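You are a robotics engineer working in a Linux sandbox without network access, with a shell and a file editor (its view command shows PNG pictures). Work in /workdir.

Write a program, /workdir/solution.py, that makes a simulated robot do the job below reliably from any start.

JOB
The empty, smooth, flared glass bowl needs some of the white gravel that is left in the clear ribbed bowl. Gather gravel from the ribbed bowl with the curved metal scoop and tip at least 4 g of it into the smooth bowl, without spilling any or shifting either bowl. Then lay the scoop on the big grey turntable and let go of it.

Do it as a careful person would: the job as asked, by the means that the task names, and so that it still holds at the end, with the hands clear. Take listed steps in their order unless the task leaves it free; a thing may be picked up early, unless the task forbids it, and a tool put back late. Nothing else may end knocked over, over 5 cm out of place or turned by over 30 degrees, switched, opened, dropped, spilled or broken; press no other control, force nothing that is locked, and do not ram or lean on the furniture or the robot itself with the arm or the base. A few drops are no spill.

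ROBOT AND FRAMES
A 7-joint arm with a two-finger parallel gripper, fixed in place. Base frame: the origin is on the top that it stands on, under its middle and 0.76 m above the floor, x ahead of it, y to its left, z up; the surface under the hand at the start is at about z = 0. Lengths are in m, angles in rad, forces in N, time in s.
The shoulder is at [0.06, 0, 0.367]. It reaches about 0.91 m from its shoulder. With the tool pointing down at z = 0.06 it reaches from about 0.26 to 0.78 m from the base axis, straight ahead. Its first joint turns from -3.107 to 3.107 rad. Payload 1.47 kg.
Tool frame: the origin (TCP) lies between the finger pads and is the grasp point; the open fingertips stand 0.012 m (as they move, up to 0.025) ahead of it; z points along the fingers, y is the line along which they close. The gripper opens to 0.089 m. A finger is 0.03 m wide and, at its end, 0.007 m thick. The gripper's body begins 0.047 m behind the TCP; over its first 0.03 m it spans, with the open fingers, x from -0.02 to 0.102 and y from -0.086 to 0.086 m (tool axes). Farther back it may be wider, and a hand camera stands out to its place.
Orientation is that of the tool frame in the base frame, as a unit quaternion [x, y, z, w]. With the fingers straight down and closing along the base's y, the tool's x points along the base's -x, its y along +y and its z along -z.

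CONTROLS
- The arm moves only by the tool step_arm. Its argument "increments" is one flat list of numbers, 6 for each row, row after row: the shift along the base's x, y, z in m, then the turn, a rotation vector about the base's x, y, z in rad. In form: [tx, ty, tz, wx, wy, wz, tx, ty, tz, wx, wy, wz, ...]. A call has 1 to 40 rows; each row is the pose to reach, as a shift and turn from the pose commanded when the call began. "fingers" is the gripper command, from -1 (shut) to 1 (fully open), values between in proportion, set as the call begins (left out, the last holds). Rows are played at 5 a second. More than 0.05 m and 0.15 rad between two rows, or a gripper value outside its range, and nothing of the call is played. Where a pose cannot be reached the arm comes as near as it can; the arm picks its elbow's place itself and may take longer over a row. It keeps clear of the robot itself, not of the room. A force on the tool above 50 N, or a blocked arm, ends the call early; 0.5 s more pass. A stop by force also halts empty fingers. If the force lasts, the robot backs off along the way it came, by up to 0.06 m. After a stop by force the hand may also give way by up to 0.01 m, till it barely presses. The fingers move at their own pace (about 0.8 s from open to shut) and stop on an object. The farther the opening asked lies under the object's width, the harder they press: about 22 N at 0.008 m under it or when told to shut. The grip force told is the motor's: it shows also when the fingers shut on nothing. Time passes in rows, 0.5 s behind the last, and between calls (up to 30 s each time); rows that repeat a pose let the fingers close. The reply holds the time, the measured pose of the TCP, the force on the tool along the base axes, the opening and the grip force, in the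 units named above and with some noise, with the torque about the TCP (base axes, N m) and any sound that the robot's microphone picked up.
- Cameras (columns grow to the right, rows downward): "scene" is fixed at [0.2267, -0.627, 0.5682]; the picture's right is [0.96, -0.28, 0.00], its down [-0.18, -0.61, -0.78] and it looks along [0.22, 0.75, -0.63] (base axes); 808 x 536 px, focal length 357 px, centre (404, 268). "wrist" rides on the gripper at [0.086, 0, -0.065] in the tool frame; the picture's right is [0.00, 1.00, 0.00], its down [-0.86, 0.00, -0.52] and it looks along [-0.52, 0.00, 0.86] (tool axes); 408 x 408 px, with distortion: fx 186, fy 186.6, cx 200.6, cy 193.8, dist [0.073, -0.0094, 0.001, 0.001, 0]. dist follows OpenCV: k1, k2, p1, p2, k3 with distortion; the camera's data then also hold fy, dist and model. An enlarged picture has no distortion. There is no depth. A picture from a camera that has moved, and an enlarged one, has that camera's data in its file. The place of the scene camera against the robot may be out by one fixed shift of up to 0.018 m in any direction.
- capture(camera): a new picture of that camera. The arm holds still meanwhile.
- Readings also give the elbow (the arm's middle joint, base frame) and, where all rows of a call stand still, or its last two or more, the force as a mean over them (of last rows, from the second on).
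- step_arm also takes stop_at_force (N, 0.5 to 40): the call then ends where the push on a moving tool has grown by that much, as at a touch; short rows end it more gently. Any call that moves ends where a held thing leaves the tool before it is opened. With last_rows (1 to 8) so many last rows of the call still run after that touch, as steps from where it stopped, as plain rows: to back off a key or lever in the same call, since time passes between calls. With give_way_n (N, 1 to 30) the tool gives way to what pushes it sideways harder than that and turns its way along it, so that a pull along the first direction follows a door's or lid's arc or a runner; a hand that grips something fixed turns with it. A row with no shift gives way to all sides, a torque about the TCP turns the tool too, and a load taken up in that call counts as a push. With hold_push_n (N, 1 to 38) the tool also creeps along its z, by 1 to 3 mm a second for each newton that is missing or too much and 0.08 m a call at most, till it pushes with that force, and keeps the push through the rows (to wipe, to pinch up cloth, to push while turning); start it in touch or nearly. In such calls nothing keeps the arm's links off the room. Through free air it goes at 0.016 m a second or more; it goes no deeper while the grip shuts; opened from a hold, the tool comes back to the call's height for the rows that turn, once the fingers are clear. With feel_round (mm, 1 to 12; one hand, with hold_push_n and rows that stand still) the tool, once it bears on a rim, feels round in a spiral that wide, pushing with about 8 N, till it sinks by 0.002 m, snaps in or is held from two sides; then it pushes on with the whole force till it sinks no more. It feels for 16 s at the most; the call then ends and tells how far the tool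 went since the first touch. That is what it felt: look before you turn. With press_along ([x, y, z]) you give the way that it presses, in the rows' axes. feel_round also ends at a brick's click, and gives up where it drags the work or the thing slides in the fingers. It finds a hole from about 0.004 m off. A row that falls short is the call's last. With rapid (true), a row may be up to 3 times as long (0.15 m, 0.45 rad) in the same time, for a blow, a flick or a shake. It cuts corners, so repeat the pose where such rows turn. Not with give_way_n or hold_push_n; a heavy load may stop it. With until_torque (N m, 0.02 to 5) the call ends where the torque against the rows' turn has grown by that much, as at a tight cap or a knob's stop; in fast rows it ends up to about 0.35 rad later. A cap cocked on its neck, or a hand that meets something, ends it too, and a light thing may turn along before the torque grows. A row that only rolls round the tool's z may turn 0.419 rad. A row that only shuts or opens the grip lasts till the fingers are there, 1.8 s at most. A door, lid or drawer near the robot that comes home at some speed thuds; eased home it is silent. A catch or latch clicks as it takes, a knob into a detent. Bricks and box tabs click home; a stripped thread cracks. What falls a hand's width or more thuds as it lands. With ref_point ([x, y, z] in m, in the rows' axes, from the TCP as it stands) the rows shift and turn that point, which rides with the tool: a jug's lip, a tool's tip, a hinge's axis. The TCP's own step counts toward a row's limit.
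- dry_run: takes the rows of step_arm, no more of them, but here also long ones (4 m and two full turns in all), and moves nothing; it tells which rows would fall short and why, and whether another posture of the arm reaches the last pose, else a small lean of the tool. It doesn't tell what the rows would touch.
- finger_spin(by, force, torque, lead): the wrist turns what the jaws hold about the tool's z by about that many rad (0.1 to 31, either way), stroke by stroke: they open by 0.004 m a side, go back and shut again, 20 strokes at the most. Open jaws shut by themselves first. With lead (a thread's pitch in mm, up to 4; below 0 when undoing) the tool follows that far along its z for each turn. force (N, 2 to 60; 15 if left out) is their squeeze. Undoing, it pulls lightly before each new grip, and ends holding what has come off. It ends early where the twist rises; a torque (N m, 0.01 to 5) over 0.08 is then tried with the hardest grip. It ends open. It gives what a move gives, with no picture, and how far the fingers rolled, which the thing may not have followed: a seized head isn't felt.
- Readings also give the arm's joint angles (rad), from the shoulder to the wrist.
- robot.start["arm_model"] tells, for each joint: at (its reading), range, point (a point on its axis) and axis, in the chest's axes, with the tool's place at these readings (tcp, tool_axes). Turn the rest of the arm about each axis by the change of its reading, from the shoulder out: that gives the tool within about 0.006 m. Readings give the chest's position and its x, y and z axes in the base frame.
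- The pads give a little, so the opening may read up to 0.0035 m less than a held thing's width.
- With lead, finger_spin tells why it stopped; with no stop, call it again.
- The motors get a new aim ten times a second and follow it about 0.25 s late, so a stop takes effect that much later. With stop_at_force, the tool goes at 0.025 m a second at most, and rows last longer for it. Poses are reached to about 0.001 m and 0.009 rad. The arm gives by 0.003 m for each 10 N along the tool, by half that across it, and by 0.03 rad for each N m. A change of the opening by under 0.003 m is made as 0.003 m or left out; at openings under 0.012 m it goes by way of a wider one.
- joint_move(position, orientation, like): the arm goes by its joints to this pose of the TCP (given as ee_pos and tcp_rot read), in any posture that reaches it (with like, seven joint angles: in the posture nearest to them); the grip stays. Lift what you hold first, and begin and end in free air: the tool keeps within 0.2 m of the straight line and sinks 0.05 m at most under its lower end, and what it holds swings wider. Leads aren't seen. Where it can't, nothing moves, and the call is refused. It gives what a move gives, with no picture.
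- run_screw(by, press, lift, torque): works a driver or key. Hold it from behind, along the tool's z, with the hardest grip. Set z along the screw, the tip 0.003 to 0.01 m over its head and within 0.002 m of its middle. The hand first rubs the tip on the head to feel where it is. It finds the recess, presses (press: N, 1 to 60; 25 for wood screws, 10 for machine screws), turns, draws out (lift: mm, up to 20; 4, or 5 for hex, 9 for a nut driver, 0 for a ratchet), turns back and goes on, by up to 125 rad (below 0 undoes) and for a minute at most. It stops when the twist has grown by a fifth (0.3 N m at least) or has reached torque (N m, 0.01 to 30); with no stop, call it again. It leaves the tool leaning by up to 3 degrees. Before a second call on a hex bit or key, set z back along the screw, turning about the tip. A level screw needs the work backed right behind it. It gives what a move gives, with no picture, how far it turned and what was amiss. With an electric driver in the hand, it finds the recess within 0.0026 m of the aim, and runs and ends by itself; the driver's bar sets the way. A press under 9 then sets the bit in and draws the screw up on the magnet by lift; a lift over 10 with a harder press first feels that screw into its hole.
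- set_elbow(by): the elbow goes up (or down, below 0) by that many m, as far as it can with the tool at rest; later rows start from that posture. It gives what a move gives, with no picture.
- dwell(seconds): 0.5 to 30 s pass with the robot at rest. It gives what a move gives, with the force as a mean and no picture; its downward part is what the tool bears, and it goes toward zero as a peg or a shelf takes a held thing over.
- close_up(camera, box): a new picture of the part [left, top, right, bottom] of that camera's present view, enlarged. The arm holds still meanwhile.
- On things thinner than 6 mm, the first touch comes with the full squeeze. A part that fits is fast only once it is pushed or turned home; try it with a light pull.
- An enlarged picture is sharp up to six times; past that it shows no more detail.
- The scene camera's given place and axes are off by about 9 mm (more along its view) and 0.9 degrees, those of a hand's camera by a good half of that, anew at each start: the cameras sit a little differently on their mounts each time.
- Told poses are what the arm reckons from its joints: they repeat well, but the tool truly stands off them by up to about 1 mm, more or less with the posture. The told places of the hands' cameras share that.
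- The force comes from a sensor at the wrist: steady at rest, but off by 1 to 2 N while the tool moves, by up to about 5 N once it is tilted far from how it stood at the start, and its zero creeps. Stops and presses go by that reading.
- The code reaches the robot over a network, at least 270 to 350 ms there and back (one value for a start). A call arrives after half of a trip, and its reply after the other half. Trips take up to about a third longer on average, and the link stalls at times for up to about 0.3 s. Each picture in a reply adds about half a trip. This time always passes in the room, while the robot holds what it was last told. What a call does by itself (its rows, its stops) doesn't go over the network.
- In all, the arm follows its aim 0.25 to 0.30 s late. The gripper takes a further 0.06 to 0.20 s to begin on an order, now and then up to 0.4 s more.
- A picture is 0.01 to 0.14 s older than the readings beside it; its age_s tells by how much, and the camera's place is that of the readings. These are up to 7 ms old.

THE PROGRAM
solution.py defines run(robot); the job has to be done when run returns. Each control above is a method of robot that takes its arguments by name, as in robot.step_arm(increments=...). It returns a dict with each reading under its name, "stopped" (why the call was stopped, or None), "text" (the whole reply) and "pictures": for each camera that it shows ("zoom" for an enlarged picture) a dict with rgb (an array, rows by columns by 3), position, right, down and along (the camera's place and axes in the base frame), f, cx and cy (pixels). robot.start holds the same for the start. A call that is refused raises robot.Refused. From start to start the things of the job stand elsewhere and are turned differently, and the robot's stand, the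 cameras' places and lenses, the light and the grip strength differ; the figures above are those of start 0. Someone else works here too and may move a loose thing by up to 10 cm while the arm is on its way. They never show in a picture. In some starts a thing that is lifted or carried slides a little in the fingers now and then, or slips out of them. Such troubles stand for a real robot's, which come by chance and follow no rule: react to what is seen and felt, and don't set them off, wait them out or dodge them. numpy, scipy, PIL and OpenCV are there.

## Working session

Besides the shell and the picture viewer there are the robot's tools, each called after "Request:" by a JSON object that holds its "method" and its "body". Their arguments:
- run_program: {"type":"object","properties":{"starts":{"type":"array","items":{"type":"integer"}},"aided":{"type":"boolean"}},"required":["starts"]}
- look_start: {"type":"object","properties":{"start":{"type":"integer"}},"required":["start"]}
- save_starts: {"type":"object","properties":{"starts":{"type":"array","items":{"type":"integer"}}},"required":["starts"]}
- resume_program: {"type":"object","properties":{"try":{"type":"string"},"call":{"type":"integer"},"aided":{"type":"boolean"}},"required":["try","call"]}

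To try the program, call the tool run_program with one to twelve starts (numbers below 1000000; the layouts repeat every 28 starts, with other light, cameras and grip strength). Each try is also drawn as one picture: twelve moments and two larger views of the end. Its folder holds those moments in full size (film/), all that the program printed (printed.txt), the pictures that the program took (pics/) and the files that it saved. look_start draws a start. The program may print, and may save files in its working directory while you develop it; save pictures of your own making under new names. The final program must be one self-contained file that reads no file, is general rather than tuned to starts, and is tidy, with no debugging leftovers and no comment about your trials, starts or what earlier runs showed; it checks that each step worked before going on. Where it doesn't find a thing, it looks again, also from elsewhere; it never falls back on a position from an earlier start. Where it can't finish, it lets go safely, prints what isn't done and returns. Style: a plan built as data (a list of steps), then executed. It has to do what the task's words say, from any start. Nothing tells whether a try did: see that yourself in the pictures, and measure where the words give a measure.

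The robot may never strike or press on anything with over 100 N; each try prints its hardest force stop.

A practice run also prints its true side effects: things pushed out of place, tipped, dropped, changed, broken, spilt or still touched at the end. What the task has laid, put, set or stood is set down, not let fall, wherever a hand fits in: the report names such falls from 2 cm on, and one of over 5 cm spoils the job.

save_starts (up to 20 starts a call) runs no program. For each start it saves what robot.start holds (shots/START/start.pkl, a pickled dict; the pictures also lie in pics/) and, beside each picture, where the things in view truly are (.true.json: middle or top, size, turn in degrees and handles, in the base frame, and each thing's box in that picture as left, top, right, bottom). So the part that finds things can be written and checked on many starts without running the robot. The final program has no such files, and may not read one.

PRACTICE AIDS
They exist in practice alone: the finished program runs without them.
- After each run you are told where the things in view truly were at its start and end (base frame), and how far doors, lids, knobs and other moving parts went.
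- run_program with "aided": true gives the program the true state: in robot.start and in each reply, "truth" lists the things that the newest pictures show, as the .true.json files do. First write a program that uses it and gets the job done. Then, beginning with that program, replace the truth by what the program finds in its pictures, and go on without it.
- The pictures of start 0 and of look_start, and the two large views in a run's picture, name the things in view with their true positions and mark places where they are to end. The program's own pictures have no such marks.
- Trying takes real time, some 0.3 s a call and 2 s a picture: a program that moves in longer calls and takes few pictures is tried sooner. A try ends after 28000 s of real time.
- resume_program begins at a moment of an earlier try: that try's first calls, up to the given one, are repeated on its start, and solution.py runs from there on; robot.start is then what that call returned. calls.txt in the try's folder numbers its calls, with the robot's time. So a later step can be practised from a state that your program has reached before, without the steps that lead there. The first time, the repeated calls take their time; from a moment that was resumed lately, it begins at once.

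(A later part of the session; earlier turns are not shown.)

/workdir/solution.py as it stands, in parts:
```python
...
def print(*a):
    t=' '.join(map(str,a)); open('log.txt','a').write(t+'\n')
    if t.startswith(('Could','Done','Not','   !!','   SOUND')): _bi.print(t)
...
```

Request:
{"method": "run_program", "body": {"starts": [213,185,311,123,332,133,353,350,14,142], "aided": true}}

```text
start 213: the program ran to its end; ended at 98 s after 46 calls; force stops 0; side effects: none; picture: runs/043_start213/film.png
truly, at the start (base frame, m): metal scoop middle [0.281, 0.345, 0.021], turned 67.0 degrees; ribbed bowl middle [0.815, 0.417, 0.044], turned 143.0 degrees; flared bowl middle [0.633, 0.22, 0.047], turned -6.0 degrees; turntable top [0.414, 0.021, 0.027], turned -135.0 degrees
truly, at the end (base frame, m): metal scoop middle [0.419, 0.025, 0.047], turned 105.0 degrees; ribbed bowl middle [0.815, 0.417, 0.044], turned 143.0 degrees; flared bowl middle [0.633, 0.22, 0.047], turned -6.0 degrees; turntable top [0.414, 0.021, 0.027], turned -135.0 degrees; turntable plate middle [0.414, 0.021, 0.022], turned to -0.1 degrees (shut 0.0, open 360.0); loaded glue stick middle [0.683, -0.069, 0.092], slid to 0.03 (shut 0.0, open 0.1); glue gun middle [0.683, -0.042, 0.031], turned -90.0 degrees; glue gun trigger middle [0.683, -0.045, 0.038], turned to -0.0 degrees (shut 0.0, open 18.0); wire stand middle [0.683, -0.016, 0.015], turned to -0.0 degrees (shut 0.0, open 60.0); round wooden plaque middle [0.212, -0.071, 0.006], turned -115.0 degrees; sheet of paper middle [0.706, 0.015, 0.003], its own corners [[0.766, 0.127, 0.016], [0.629, 0.118, 0.001], [0.642, -0.097, 0.001], [0.779, -0.089, 0.018]], 100% lying open; outlet switch middle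 [0.256, -0.2, 0.039], turned to 14.0 degrees (shut -14.0, open 14.0); glue gun plug middle [0.311, -0.254, 0.041], turned -135.0 degrees; glue gun cord middle [0.549, -0.233, 0.011]
truly, parts that move: desk fan vanes turns from 0 (shut) to 180 (open) degrees: 0 at the start, 0 to 0 on the way, 0 at the end; loaded glue stick slides from 0 (shut) to 100 (open) mm: 30 at the start, 30 to 30 on the way, 30 at the end; turntable plate turns from 0 (shut) to 360 (open) degrees: 0 at the start, -0.1 to 0 on the way, -0.1 at the end; black can trigger turns from 0 (shut) to 17 (open) degrees: -0 at the start, -0 to -0 on the way, -0 at the end; gold can trigger turns from 0 (shut) to 17 (open) degrees: -0 at the start, -0 to -0 on the way, -0 at the end; outlet switch turns from -14 (shut) to 14 (open) degrees: 14 at the start, 14 to 14 on the way, 14 at the end; wire stand turns from 0 (shut) to 60 (open) degrees: -0 at the start, -0 to -0 on the way, -0 at the end; glue gun trigger turns from 0 (shut) to 18 (open) degrees: -0 at the start, -0 to -0 on the way, -0 at the end
Done: about 20 g of gravel show in the smooth bowl, and the scoop lies on the turntable.

start 185: the program ran to its end; ended at 105 s after 47 calls; force stops 0; side effects: none; picture: runs/043_start185/film.png
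truly, at the start (base frame, m): metal scoop middle [0.281, 0.345, 0.021], turned 67.0 degrees; ribbed bowl middle [0.815, 0.416, 0.044], turned 143.0 degrees; flared bowl middle [0.633, 0.22, 0.047], turned -6.0 degrees; turntable top [0.414, 0.021, 0.027], turned -135.0 degrees; loaded glue stick middle [0.683, -0.069, 0.092], slid to 0.03 (shut 0.0, open 0.1); turntable plate middle [0.414, 0.021, 0.022], turned to 0.0 degrees (shut 0.0, open 360.0); glue gun middle [0.683, -0.043, 0.031], turned -90.0 degrees; glue gun trigger middle [0.683, -0.045, 0.038], turned to -0.0 degrees (shut 0.0, open 18.0); wire stand middle [0.683, -0.016, 0.015], turned to -0.0 degrees (shut 0.0, open 60.0); sheet of paper middle [0.706, 0.015, 0.003], its own corners [[0.766, 0.127, 0.016], [0.629, 0.118, 0.001], [0.642, -0.097, 0.001], [0.779, -0.089, 0.018]], 100% lying open; glue gun cord middle [0.549, -0.233, 0.011]; round wooden plaque middle [0.212, -0.071, 0.006], turned -115.0 degrees; glue gun plug middle [0.311, -0.255, 0.041], turned -135.0 degrees; outlet switch middle [0.256, -0.2, 0.039], turned to 14.0 degrees (shut -14.0, open 14.0); large wooden ball middle [0.877, -0.089, 0.017], turned -43.0 degrees; large wooden ball middle [0.899, -0.07, 0.017], turned 91.0 degrees
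truly, at the end (base frame, m): metal scoop middle [0.425, 0.027, 0.047], turned 103.0 degrees; ribbed bowl middle [0.815, 0.416, 0.044], turned 143.0 degrees; flared bowl middle [0.633, 0.22, 0.047], turned -6.0 degrees; turntable top [0.414, 0.021, 0.027], turned -135.0 degrees; turntable plate middle [0.414, 0.021, 0.022], turned to 0.0 degrees (shut 0.0, open 360.0); round wooden plaque middle [0.212, -0.071, 0.006], turned -115.0 degrees; outlet switch middle [0.256, -0.2, 0.039], turned to 14.0 degrees (shut -14.0, open 14.0); loaded glue stick middle [0.683, -0.069, 0.092], slid to 0.03 (shut 0.0, open 0.1); glue gun plug middle [0.311, -0.255, 0.041], turned -135.0 degrees; glue gun middle [0.683, -0.043, 0.031], turned -90.0 degrees; glue gun trigger middle [0.683, -0.045, 0.038], turned to -0.0 degrees (shut 0.0, open 18.0); wire stand middle [0.683, -0.016, 0.015], turned to -0.0 degrees (shut 0.0, open 60.0)
truly, parts that move: loaded glue stick slides from 0 (shut) to 100 (open) mm: 30 at the start, 30 to 30 on the way, 30 at the end; turntable plate turns from 0 (shut) to 360 (open) degrees: 0 at the start, 0 to 0.1 on the way, 0 at the end; glue gun trigger turns from 0 (shut) to 18 (open) degrees: -0 at the start, -0 to -0 on the way, -0 at the end; wire stand turns from 0 (shut) to 60 (open) degrees: -0 at the start, -0 to -0 on the way, -0 at the end; outlet switch turns from -14 (shut) to 14 (open) degrees: 14 at the start, 14 to 14 on the way, 14 at the end; desk fan vanes turns from 0 (shut) to 180 (open) degrees: 0 at the start, 0 to 0 on the way, 0 at the end; gold can trigger turns from 0 (shut) to 17 (open) degrees: -0 at the start, -0 to -0 on the way, -0 at the end
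Done: about 28 g of gravel show in the smooth bowl, and the scoop lies on the turntable.

start 311: the program ran to its end; ended at 105 s after 51 calls; force stops 0; side effects: none; picture: runs/043_start311/film.png
truly, at the start (base frame, m): metal scoop middle [0.62, 0.009, 0.021], turned -122.0 degrees; ribbed bowl middle [0.266, 0.373, 0.044], turned -114.0 degrees; flared bowl middle [0.533, 0.258, 0.047], turned -83.0 degrees; turntable top [0.842, 0.278, 0.027], turned 0.0 degrees
truly, at the end (base frame, m): metal scoop middle [0.839, 0.283, 0.047], turned -151.0 degrees; ribbed bowl middle [0.266, 0.373, 0.044], turned -114.0 degrees; flared bowl middle [0.533, 0.258, 0.047], turned -83.0 degrees; turntable top [0.842, 0.278, 0.027], turned -1.0 degrees; turntable plate middle [0.842, 0.278, 0.022], turned to -0.9 degrees (shut 0.0, open 360.0); loaded glue stick middle [0.716, 0.532, 0.092], slid to 0.03 (shut 0.0, open 0.1); glue gun middle [0.697, 0.513, 0.031], turned 45.0 degrees; glue gun trigger middle [0.699, 0.515, 0.038], turned to -0.0 degrees (shut 0.0, open 18.0); round wooden plaque middle [1.05, 0.2, 0.006], turned 20.0 degrees; wire stand middle [0.679, 0.494, 0.015], turned to -0.0 degrees (shut 0.0, open 60.0); outlet switch middle [1.11, 0.322, 0.039], turned to 14.0 degrees (shut -14.0, open 14.0); sheet of paper middle [0.64, 0.489, 0.003], its own corners [[0.518, 0.452, 0.016], [0.622, 0.361, 0.001], [0.765, 0.523, 0.001], [0.662, 0.613, 0.018]], 100% lying open; glue gun plug middle [1.11, 0.4, 0.041], turned 0.0 degrees
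truly, parts that move: black can trigger turns from 0 (shut) to 17 (open) degrees: -0 at the start, -0 to -0 on the way, -0 at the end; gold can trigger turns from 0 (shut) to 17 (open) degrees: -0 at the start, -0 to -0 on the way, -0 at the end; loaded glue stick slides from 0 (shut) to 100 (open) mm: 30 at the start, 30 to 30 on the way, 30 at the end; turntable plate turns from 0 (shut) to 360 (open) degrees: 0 at the start, -1.1 to 0 on the way, -0.9 at the end; wire stand turns from 0 (shut) to 60 (open) degrees: -0 at the start, -0 to -0 on the way, -0 at the end; glue gun trigger turns from 0 (shut) to 18 (open) degrees: -0 at the start, -0 to -0 on the way, -0 at the end; outlet switch turns from -14 (shut) to 14 (open) degrees: 14 at the start, 14 to 14 on the way, 14 at the end
Done: about 14 g of gravel show in the smooth bowl, and the scoop lies on the turntable.

start 123: the program ran to its end; ended at 124 s after 58 calls; force stops 0; side effects: none; picture: runs/043_start123/film.png
truly, at the start (base frame, m): metal scoop middle [0.318, -0.006, 0.021], turned 134.0 degrees; ribbed bowl middle [0.852, -0.288, 0.044], turned 180.0 degrees; flared bowl middle [0.619, -0.272, 0.047], turned -108.0 degrees; turntable top [0.308, -0.278, 0.027], turned 180.0 degrees; turntable plate middle [0.308, -0.278, 0.022], turned to 0.0 degrees (shut 0.0, open 360.0)
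truly, at the end (base frame, m): metal scoop middle [0.312, -0.282, 0.047], turned 29.0 degrees; ribbed bowl middle [0.852, -0.288, 0.044], turned 180.0 degrees; flared bowl middle [0.619, -0.272, 0.047], turned -108.0 degrees; turntable top [0.308, -0.278, 0.027], turned -180.0 degrees; turntable plate middle [0.308, -0.278, 0.022], turned to 0.0 degrees (shut 0.0, open 360.0); loaded glue stick middle [0.434, -0.532, 0.092], slid to 0.03 (shut 0.0, open 0.1); round wooden plaque middle [0.1, -0.2, 0.006], turned -160.0 degrees; glue gun middle [0.453, -0.513, 0.031], turned -135.0 degrees; glue gun trigger middle [0.451, -0.515, 0.038], turned to -0.0 degrees (shut 0.0, open 18.0); outlet switch middle [0.039, -0.322, 0.039], turned to 14.0 degrees (shut -14.0, open 14.0); wire stand middle [0.471, -0.495, 0.015], turned to -0.0 degrees (shut 0.0, open 60.0); glue gun plug middle [0.04, -0.4, 0.041], turned 180.0 degrees; sheet of paper middle [0.51, -0.489, 0.003], its own corners [[0.631, -0.452, 0.016], [0.528, -0.361, 0.001], [0.385, -0.523, 0.001], [0.488, -0.613, 0.018]], 100% lying open
truly, parts that move: turntable plate turns from 0 (shut) to 360 (open) degrees: 0 at the start, 0 to 0.1 on the way, 0 at the end; outlet switch turns from -14 (shut) to 14 (open) degrees: 14 at the start, 14 to 14 on the way, 14 at the end; wire stand turns from 0 (shut) to 60 (open) degrees: -0 at the start, -0 to -0 on the way, -0 at the end; glue gun trigger turns from 0 (shut) to 18 (open) degrees: -0 at the start, -0 to -0 on the way, -0 at the end; loaded glue stick slides from 0 (shut) to 100 (open) mm: 30 at the start, 30 to 30 on the way, 30 at the end
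Done: about 17 g of gravel show in the smooth bowl, and the scoop lies on the turntable.

start 332: the program ran to its end; ended at 89 s after 42 calls; force stops 0; side effects: none; picture: runs/043_start332/film.png
truly, at the start (base frame, m): metal scoop middle [0.265, 0.281, 0.021], turned 21.0 degrees; ribbed bowl middle [0.806, 0.399, 0.044], turned -135.0 degrees; flared bowl middle [0.631, 0.235, 0.047], turned -62.0 degrees; turntable top [0.414, 0.021, 0.027], turned -135.0 degrees
truly, at the end (base frame, m): metal scoop middle [0.424, 0.022, 0.047], turned 90.0 degrees; ribbed bowl middle [0.806, 0.399, 0.044], turned -135.0 degrees; flared bowl middle [0.631, 0.235, 0.047], turned -62.0 degrees; turntable top [0.414, 0.021, 0.027], turned -135.0 degrees; turntable plate middle [0.414, 0.021, 0.022], turned to 0.1 degrees (shut 0.0, open 360.0); loaded glue stick middle [0.683, -0.069, 0.092], slid to 0.03 (shut 0.0, open 0.1); glue gun middle [0.683, -0.042, 0.031], turned -90.0 degrees; round wooden plaque middle [0.212, -0.071, 0.006], turned -115.0 degrees; glue gun trigger middle [0.683, -0.045, 0.038], turned to -0.0 degrees (shut 0.0, open 18.0); wire stand middle [0.683, -0.016, 0.015], turned to -0.0 degrees (shut 0.0, open 60.0); outlet switch middle [0.256, -0.2, 0.039], turned to 14.0 degrees (shut -14.0, open 14.0); sheet of paper middle [0.706, 0.015, 0.003], its own corners [[0.766, 0.127, 0.016], [0.629, 0.118, 0.001], [0.642, -0.097, 0.001], [0.779, -0.089, 0.018]], 100% lying open; glue gun plug middle [0.311, -0.254, 0.041], turned -135.0 degrees
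truly, parts that move: turntable plate turns from 0 (shut) to 360 (open) degrees: 0 at the start, 0 to 0.2 on the way, 0.1 at the end; loaded glue stick slides from 0 (shut) to 100 (open) mm: 30 at the start, 30 to 30 on the way, 30 at the end; wire stand turns from 0 (shut) to 60 (open) degrees: -0 at the start, -0 to -0 on the way, -0 at the end; black can trigger turns from 0 (shut) to 17 (open) degrees: -0 at the start, -0 to -0 on the way, -0 at the end; gold can trigger turns from 0 (shut) to 17 (open) degrees: -0 at the start, -0 to -0 on the way, -0 at the end; outlet switch turns from -14 (shut) to 14 (open) degrees: 14 at the start, 14 to 14 on the way, 14 at the end; glue gun trigger turns from 0 (shut) to 18 (open) degrees: -0 at the start, -0 to -0 on the way, -0 at the end
Done: about 21 g of gravel show in the smooth bowl, and the scoop lies on the turntable.

start 133: the program ran to its end; ended at 110 s after 54 calls; force stops 0; side effects: none; picture: runs/043_start133/film.png
truly, at the start (base frame, m): metal scoop middle [0.293, 0.248, 0.021], turned -173.0 degrees; ribbed bowl middle [0.781, 0.422, 0.044], turned -136.0 degrees; flared bowl middle [0.579, 0.228, 0.047], turned -126.0 degrees; turntable top [0.414, 0.021, 0.027], turned -135.0 degrees; turntable plate middle [0.414, 0.021, 0.022], turned to 0.0 degrees (shut 0.0, open 360.0); round wooden plaque middle [0.212, -0.071, 0.006], turned -115.0 degrees; loaded glue stick middle [0.683, -0.069, 0.092], slid to 0.03 (shut 0.0, open 0.1); glue gun middle [0.683, -0.043, 0.031], turned -90.0 degrees; glue gun trigger middle [0.683, -0.045, 0.038], turned to -0.0 degrees (shut 0.0, open 18.0); wire stand middle [0.683, -0.016, 0.015], turned to -0.0 degrees (shut 0.0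, open 60.0); sheet of paper middle [0.706, 0.015, 0.003], its own corners [[0.766, 0.127, 0.016], [0.629, 0.118, 0.001], [0.642, -0.097, 0.001], [0.779, -0.089, 0.018]], 100% lying open; outlet switch middle [0.256, -0.2, 0.039], turned to 14.0 degrees (shut -14.0, open 14.0)
truly, at the end (base frame, m): metal scoop middle [0.418, 0.017, 0.048], turned 134.0 degrees; ribbed bowl middle [0.781, 0.422, 0.044], turned -136.0 degrees; flared bowl middle [0.579, 0.228, 0.047], turned -126.0 degrees; turntable top [0.414, 0.021, 0.027], turned -136.0 degrees; turntable plate middle [0.414, 0.021, 0.022], turned to -0.6 degrees (shut 0.0, open 360.0); loaded glue stick middle [0.683, -0.069, 0.092], slid to 0.03 (shut 0.0, open 0.1); glue gun middle [0.683, -0.043, 0.031], turned -90.0 degrees; round wooden plaque middle [0.212, -0.071, 0.006], turned -115.0 degrees; glue gun trigger middle [0.683, -0.045, 0.038], turned to -0.0 degrees (shut 0.0, open 18.0); wire stand middle [0.683, -0.016, 0.015], turned to -0.0 degrees (shut 0.0, open 60.0); outlet switch middle [0.256, -0.2, 0.039], turned to 14.0 degrees (shut -14.0, open 14.0); sheet of paper middle [0.706, 0.015, 0.003], its own corners [[0.766, 0.127, 0.016], [0.629, 0.118, 0.001], [0.642, -0.097, 0.001], [0.779, -0.089, 0.018]], 100% lying open; glue gun plug middle [0.311, -0.255, 0.041], turned -135.0 degrees
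truly, parts that move: turntable plate turns from 0 (shut) to 360 (open) degrees: 0 at the start, -0.6 to 0 on the way, -0.6 at the end; loaded glue stick slides from 0 (shut) to 100 (open) mm: 30 at the start, 30 to 30 on the way, 30 at the end; glue gun trigger turns from 0 (shut) to 18 (open) degrees: -0 at the start, -0 to -0 on the way, -0 at the end; wire stand turns from 0 (shut) to 60 (open) degrees: -0 at the start, -0 to -0 on the way, -0 at the end; outlet switch turns from -14 (shut) to 14 (open) degrees: 14 at the start, 14 to 14 on the way, 14 at the end
Done: about 16 g of gravel show in the smooth bowl, and the scoop lies on the turntable.

start 353: the program ran to its end; ended at 100 s after 48 calls; force stops 0; side effects: none; picture: runs/043_start353/film.png
truly, at the start (base frame, m): metal scoop middle [0.281, 0.345, 0.021], turned 67.0 degrees; ribbed bowl middle [0.815, 0.417, 0.044], turned 143.0 degrees; flared bowl middle [0.633, 0.22, 0.047], turned -6.0 degrees; turntable top [0.414, 0.021, 0.027], turned -135.0 degrees; turntable plate middle [0.414, 0.021, 0.022], turned to 0.0 degrees (shut 0.0, open 360.0); round wooden plaque middle [0.212, -0.071, 0.006], turned -115.0 degrees
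truly, at the end (base frame, m): metal scoop middle [0.427, 0.012, 0.047], turned 105.0 degrees; ribbed bowl middle [0.815, 0.417, 0.044], turned 143.0 degrees; flared bowl middle [0.633, 0.22, 0.047], turned -6.0 degrees; turntable top [0.414, 0.021, 0.027], turned -134.0 degrees; turntable plate middle [0.414, 0.021, 0.022], turned to 0.5 degrees (shut 0.0, open 360.0); loaded glue stick middle [0.683, -0.069, 0.092], slid to 0.03 (shut 0.0, open 0.1); glue gun middle [0.683, -0.042, 0.031], turned -90.0 degrees; glue gun trigger middle [0.683, -0.045, 0.038], turned to -0.0 degrees (shut 0.0, open 18.0); wire stand middle [0.683, -0.016, 0.015], turned to -0.0 degrees (shut 0.0, open 60.0); sheet of paper middle [0.706, 0.015, 0.003], its own corners [[0.766, 0.127, 0.016], [0.629, 0.118, 0.001], [0.642, -0.097, 0.001], [0.779, -0.089, 0.018]], 100% lying open; round wooden plaque middle [0.212, -0.071, 0.006], turned -115.0 degrees; outlet switch middle [0.256, -0.2, 0.039], turned to 14.0 degrees (shut -14.0, open 14.0); glue gun plug middle [0.311, -0.254, 0.041], turned -135.0 degrees; glue gun cord middle [0.549, -0.233, 0.011]
truly, parts that move: turntable plate turns from 0 (shut) to 360 (open) degrees: 0 at the start, 0 to 0.5 on the way, 0.5 at the end; desk fan vanes turns from 0 (shut) to 180 (open) degrees: 0 at the start, 0 to 0 on the way, 0 at the end; loaded glue stick slides from 0 (shut) to 100 (open) mm: 30 at the start, 30 to 30 on the way, 30 at the end; wire stand turns from 0 (shut) to 60 (open) degrees: -0 at the start, -0 to -0 on the way, -0 at the end; gold can trigger turns from 0 (shut) to 17 (open) degrees: -0 at the start, -0 to -0 on the way, -0 at the end; glue gun trigger turns from 0 (shut) to 18 (open) degrees: -0 at the start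, -0 to -0 on the way, -0 at the end; outlet switch turns from -14 (shut) to 14 (open) degrees: 14 at the start, 14 to 14 on the way, 14 at the end
Done: about 31 g of gravel show in the smooth bowl, and the scoop lies on the turntable.

start 350: the program ran to its end; ended at 130 s after 62 calls; force stops 0; side effects: none; picture: runs/043_start350/film.png
truly, at the start (base frame, m): metal scoop middle [0.621, 0.001, 0.021], turned 5.0 degrees; ribbed bowl middle [0.197, 0.343, 0.044], turned 95.0 degrees; flared bowl middle [0.468, 0.362, 0.047], turned -128.0 degrees; turntable top [0.842, 0.278, 0.027], turned 0.0 degrees
truly, at the end (base frame, m): metal scoop middle [0.845, 0.271, 0.048], turned -149.0 degrees; ribbed bowl middle [0.197, 0.343, 0.044], turned 95.0 degrees; flared bowl middle [0.468, 0.362, 0.047], turned -128.0 degrees; turntable top [0.842, 0.278, 0.027], turned 0.0 degrees; turntable plate middle [0.842, 0.278, 0.022], turned to 0.3 degrees (shut 0.0, open 360.0); loaded glue stick middle [0.716, 0.532, 0.092], slid to 0.03 (shut 0.0, open 0.1); glue gun middle [0.697, 0.513, 0.031], turned 45.0 degrees; glue gun trigger middle [0.699, 0.515, 0.038], turned to -0.0 degrees (shut 0.0, open 18.0); round wooden plaque middle [1.05, 0.2, 0.006], turned 20.0 degrees; wire stand middle [0.679, 0.494, 0.015], turned to -0.0 degrees (shut 0.0, open 60.0); outlet switch middle [1.11, 0.322, 0.039], turned to 14.0 degrees (shut -14.0, open 14.0); sheet of paper middle [0.64, 0.489, 0.003], its own corners [[0.518, 0.452, 0.016], [0.622, 0.361, 0.001], [0.765, 0.523, 0.001], [0.662, 0.613, 0.018]], 100% lying open; glue gun plug middle [1.11, 0.4, 0.041], turned 0.0 degrees
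truly, parts that move: black can trigger turns from 0 (shut) to 17 (open) degrees: -0 at the start, -0 to -0 on the way, -0 at the end; gold can trigger turns from 0 (shut) to 17 (open) degrees: -0 at the start, -0 to -0 on the way, -0 at the end; loaded glue stick slides from 0 (shut) to 100 (open) mm: 30 at the start, 30 to 30 on the way, 30 at the end; wire stand turns from 0 (shut) to 60 (open) degrees: -0 at the start, -0 to -0 on the way, -0 at the end; glue gun trigger turns from 0 (shut) to 18 (open) degrees: -0 at the start, -0 to -0 on the way, -0 at the end; turntable plate turns from 0 (shut) to 360 (open) degrees: 0 at the start, -0.3 to 0.3 on the way, 0.3 at the end; outlet switch turns from -14 (shut) to 14 (open) degrees: 14 at the start, 14 to 14 on the way, 14 at the end
Done: about 12 g of gravel show in the smooth bowl, and the scoop lies on the turntable.

start 14: the program ran to its end; ended at 173 s after 84 calls; force stops 0; side effects: none; picture: runs/043_start14/film.png
truly, at the start (base frame, m): metal scoop middle [0.621, 0.001, 0.021], turned 5.0 degrees; ribbed bowl middle [0.197, 0.343, 0.044], turned 95.0 degrees; flared bowl middle [0.468, 0.362, 0.047], turned -128.0 degrees; turntable top [0.842, 0.278, 0.027], turned 0.0 degrees; black spray paint can middle [0.27, 0.64, 0.114], turned 0.0 degrees; bag of wooden balls middle [-0.084, 0.322, 0.007], its own corners [[-0.042, 0.253, 0.006], [-0.004, 0.317, 0.004], [-0.125, 0.39, 0.007], [-0.163, 0.326, 0.008]], 96% lying open
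truly, at the end (base frame, m): metal scoop middle [0.834, 0.279, 0.047], turned -165.0 degrees; ribbed bowl middle [0.197, 0.343, 0.044], turned 95.0 degrees; flared bowl middle [0.468, 0.362, 0.047], turned -128.0 degrees; turntable top [0.842, 0.278, 0.027], turned -1.0 degrees; turntable plate middle [0.842, 0.278, 0.022], turned to -0.5 degrees (shut 0.0, open 360.0); loaded glue stick middle [0.716, 0.532, 0.092], slid to 0.03 (shut 0.0, open 0.1); glue gun middle [0.697, 0.513, 0.031], turned 45.0 degrees; glue gun trigger middle [0.699, 0.515, 0.038], turned to -0.0 degrees (shut 0.0, open 18.0); wire stand middle [0.679, 0.494, 0.015], turned to -0.0 degrees (shut 0.0, open 60.0); round wooden plaque middle [1.05, 0.2, 0.006], turned 20.0 degrees; sheet of paper middle [0.64, 0.489, 0.003], its own corners [[0.518, 0.452, 0.016], [0.622, 0.361, 0.001], [0.765, 0.523, 0.001], [0.662, 0.613, 0.018]], 100% lying open; outlet switch middle [1.11, 0.322, 0.039], turned to 14.0 degrees (shut -14.0, open 14.0); glue gun plug middle [1.11, 0.4, 0.041], turned 0.0 degrees
truly, parts that move: black can trigger turns from 0 (shut) to 17 (open) degrees: -0 at the start, -0 to -0 on the way, -0 at the end; gold can trigger turns from 0 (shut) to 17 (open) degrees: -0 at the start, -0 to -0 on the way, -0 at the end; wire stand turns from 0 (shut) to 60 (open) degrees: -0 at the start, -0 to -0 on the way, -0 at the end; loaded glue stick slides from 0 (shut) to 100 (open) mm: 30 at the start, 30 to 30 on the way, 30 at the end; glue gun trigger turns from 0 (shut) to 18 (open) degrees: -0 at the start, -0 to -0 on the way, -0 at the end; turntable plate turns from 0 (shut) to 360 (open) degrees: 0 at the start, -0.5 to 0 on the way, -0.5 at the end; outlet switch turns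 from -14 (shut) to 14 (open) degrees: 14 at the start, 14 to 14 on the way, 14 at the end
Could not turn the scoop to the hand: the scoop has moved.
Could not turn the scoop to the hand: the scoop isn't seen where it was.
Done: about 12 g of gravel show in the smooth bowl, and the scoop lies on the turntable.

start 142: the program ran to its end; ended at 104 s after 48 calls; force stops 0; side effects: none; picture: runs/043_start142/film.png
truly, at the start (base frame, m): metal scoop middle [0.599, -0.046, 0.021], turned -145.0 degrees; ribbed bowl middle [0.206, 0.344, 0.044], turned -73.0 degrees; flared bowl middle [0.488, 0.197, 0.047], turned -130.0 degrees; turntable top [0.742, 0.228, 0.027], turned 0.0 degrees; turntable plate middle [0.742, 0.228, 0.022], turned to 0.0 degrees (shut 0.0, open 360.0)
truly, at the end (base frame, m): metal scoop middle [0.738, 0.229, 0.047], turned -136.0 degrees; ribbed bowl middle [0.206, 0.344, 0.044], turned -73.0 degrees; flared bowl middle [0.488, 0.197, 0.047], turned -130.0 degrees; turntable top [0.742, 0.228, 0.027], turned 0.0 degrees; turntable plate middle [0.742, 0.228, 0.022], turned to -0.3 degrees (shut 0.0, open 360.0); loaded glue stick middle [0.616, 0.482, 0.092], slid to 0.03 (shut 0.0, open 0.1); round wooden plaque middle [0.95, 0.15, 0.006], turned 20.0 degrees; glue gun middle [0.597, 0.463, 0.031], turned 45.0 degrees; glue gun trigger middle [0.599, 0.465, 0.038], turned to -0.0 degrees (shut 0.0, open 18.0); outlet switch middle [1.01, 0.272, 0.039], turned to 14.0 degrees (shut -14.0, open 14.0); wire stand middle [0.579, 0.444, 0.015], turned to -0.0 degrees (shut 0.0, open 60.0); glue gun plug middle [1.01, 0.35, 0.041], turned 0.0 degrees; sheet of paper middle [0.54, 0.439, 0.003],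 its own corners [[0.418, 0.402, 0.016], [0.522, 0.311, 0.001], [0.665, 0.473, 0.001], [0.562, 0.563, 0.018]], 100% lying open
truly, parts that move: turntable plate turns from 0 (shut) to 360 (open) degrees: 0 at the start, -0.3 to 0 on the way, -0.3 at the end; black can trigger turns from 0 (shut) to 17 (open) degrees: -0 at the start, -0 to -0 on the way, -0 at the end; gold can trigger turns from 0 (shut) to 17 (open) degrees: -0 at the start, -0 to -0 on the way, -0 at the end; loaded glue stick slides from 0 (shut) to 100 (open) mm: 30 at the start, 30 to 30 on the way, 30 at the end; glue gun trigger turns from 0 (shut) to 18 (open) degrees: -0 at the start, -0 to -0 on the way, -0 at the end; wire stand turns from 0 (shut) to 60 (open) degrees: -0 at the start, -0 to -0 on the way, -0 at the end; outlet switch turns from -14 (shut) to 14 (open) degrees: 14 at the start, 14 to 14 on the way, 14 at the end
Done: about 13 g of gravel show in the smooth bowl, and the scoop lies on the turntable.
```

```bash
cd /workdir; cp solution.py dev/solution_043.py; cat > dev/t_marg.py <<'E'
import re,glob,sys,collections,numpy as np
T=collections.defaultdict(list); F=collections.defaultdict(list); G=collections.defaultdict(list); S=[]
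for run in sum([glob.glob(f'runs/{p}_*') for p in sys.argv[1:]],[]):
    try: L=open(run+'/log.txt').read().split('\n')
    except: continue
    n=run.split('start')[1]
    for l in L:
        m=re.match(r' +#(\d+) (\w+) +r([\d.]+) (.*)',l)
        if m:
            for i,(e,a,v,g) in enumerate(re.findall(r'\[(\d+)(?:/-?\d+)? a([\d.-]+) v([\d.]+)(?: g([\w.]+))?\]',m[4])):
                e,a,v=int(e),float(a),float(v); k=(m[2],m[3])
                if e<16 and v>(.85 if m[3]!='0.13' else .3):
                    T[k].append((a,n+'#'+m[1]))
                    if g and g!='nan' and m[3]!='0.13': G[k].append((float(g),n+'#'+m[1]))
                elif e>35 and not(g and m[3]!='0.13' and not((m[2]=='ribbed' and float(g)>=.025) or (m[2]=='turnta' and float(g)<.015))): F[k].append((a,n+'#'+m[1]))
        m=re.match(r' +#(\d+) slide .* a([\d.]+)',l)
        if m: S.append((float(m[2]),n+'#'+m[1]))
for k in sorted(T): print(k,len(T[k]),'true low',sorted(T[k])[:3],'false high',sorted(F[k])[-2:])
for k in sorted(G): print(k,'grain',sorted(G[k])[:3],sorted(G[k])[-3:])
print('slide',sorted(S)[:4])
E
python3 dev/t_marg.py 037 039 043 031 | tr -d "'"
```

```text
(ribbed, 0.04) 27 true low [(0.88, 332#3), (0.89, 123#7), (0.89, 52#3)] false high [(0.2, 70#8), (0.25, 57#8)]
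(ribbed, 0.13) 31 true low [(0.84, 123#15), (0.85, 332#10), (0.85, 56#10)] false high [(0.44, 119#19), (0.48, 84#10)]
(ribbed, 0.60) 27 true low [(0.78, 185#2), (0.79, 123#6), (0.79, 213#2)] false high [(0.48, 185#2), (0.49, 73#2)]
(scoop, 0.04) 47 true low [(0.82, 60#5), (0.85, 116#5), (0.85, 185#8)] false high [(0.71, 72#13), (0.88, 119#25)]
(scoop, 0.13) 130 true low [(0.72, 112#24), (0.72, 14#29), (0.72, 49#19)] false high [(0.77, 112#24), (0.79, 353#10)]
(scoop, 0.60) 49 true low [(0.64, 185#7), (0.65, 112#20), (0.66, 119#37)] false high [(0.79, 353#7), (0.9, 119#24)]
(smooth, 0.04) 30 true low [(0.97, 70#4), (0.98, 14#4), (0.98, 350#4)] false high [(0.13, 14#4), (0.18, 70#4)]
(smooth, 0.13) 57 true low [(0.59, 311#14), (0.68, 57#14), (0.7, 49#14)] false high [(0.5, 60#14), (0.51, 57#14)]
(smooth, 0.60) 30 true low [(0.62, 350#3), (0.64, 70#3), (0.67, 14#3)] false high [(0.64, 49#4), (0.65, 112#4)]
(turnta, 0.04) 19 true low [(0.65, 84#4), (0.66, 56#4), (0.75, 14#3)] false high [(0.46, 123#3), (0.61, 119#4)]
(turnta, 0.13) 24 true low [(0.56, 14#26), (0.56, 57#16), (0.62, 123#19)] false high [(0.56, 185#16), (0.59, 49#18)]
(turnta, 0.60) 19 true low [(0.69, 56#3), (0.7, 14#2), (0.7, 59#2)] false high [(0.57, 91#3), (0.61, 119#3)]
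(ribbed, 0.04) grain [(0.161, 116#8), (0.167, 72#8), (0.168, 91#3)] [(0.216, 88#8), (0.237, 70#8), (0.247, 86#8)]
(ribbed, 0.60) grain [(0.033, 116#7), (0.046, 114#7), (0.049, 49#2)] [(0.091, 70#7), (0.097, 119#2), (0.104, 86#7)]
(turnta, 0.04) grain [(0.002, 112#4), (0.002, 14#3), (0.002, 142#3)] [(0.003, 57#3), (0.003, 60#3), (0.003, 86#3)]
(turnta, 0.60) grain [(0.002, 116#2), (0.002, 311#2), (0.002, 350#2)] [(0.004, 140#3), (0.004, 57#2), (0.004, 57#2)]
slide [(0.66, 72#18), (0.68, 353#14), (0.69, 112#18), (0.7, 119#20)]
```

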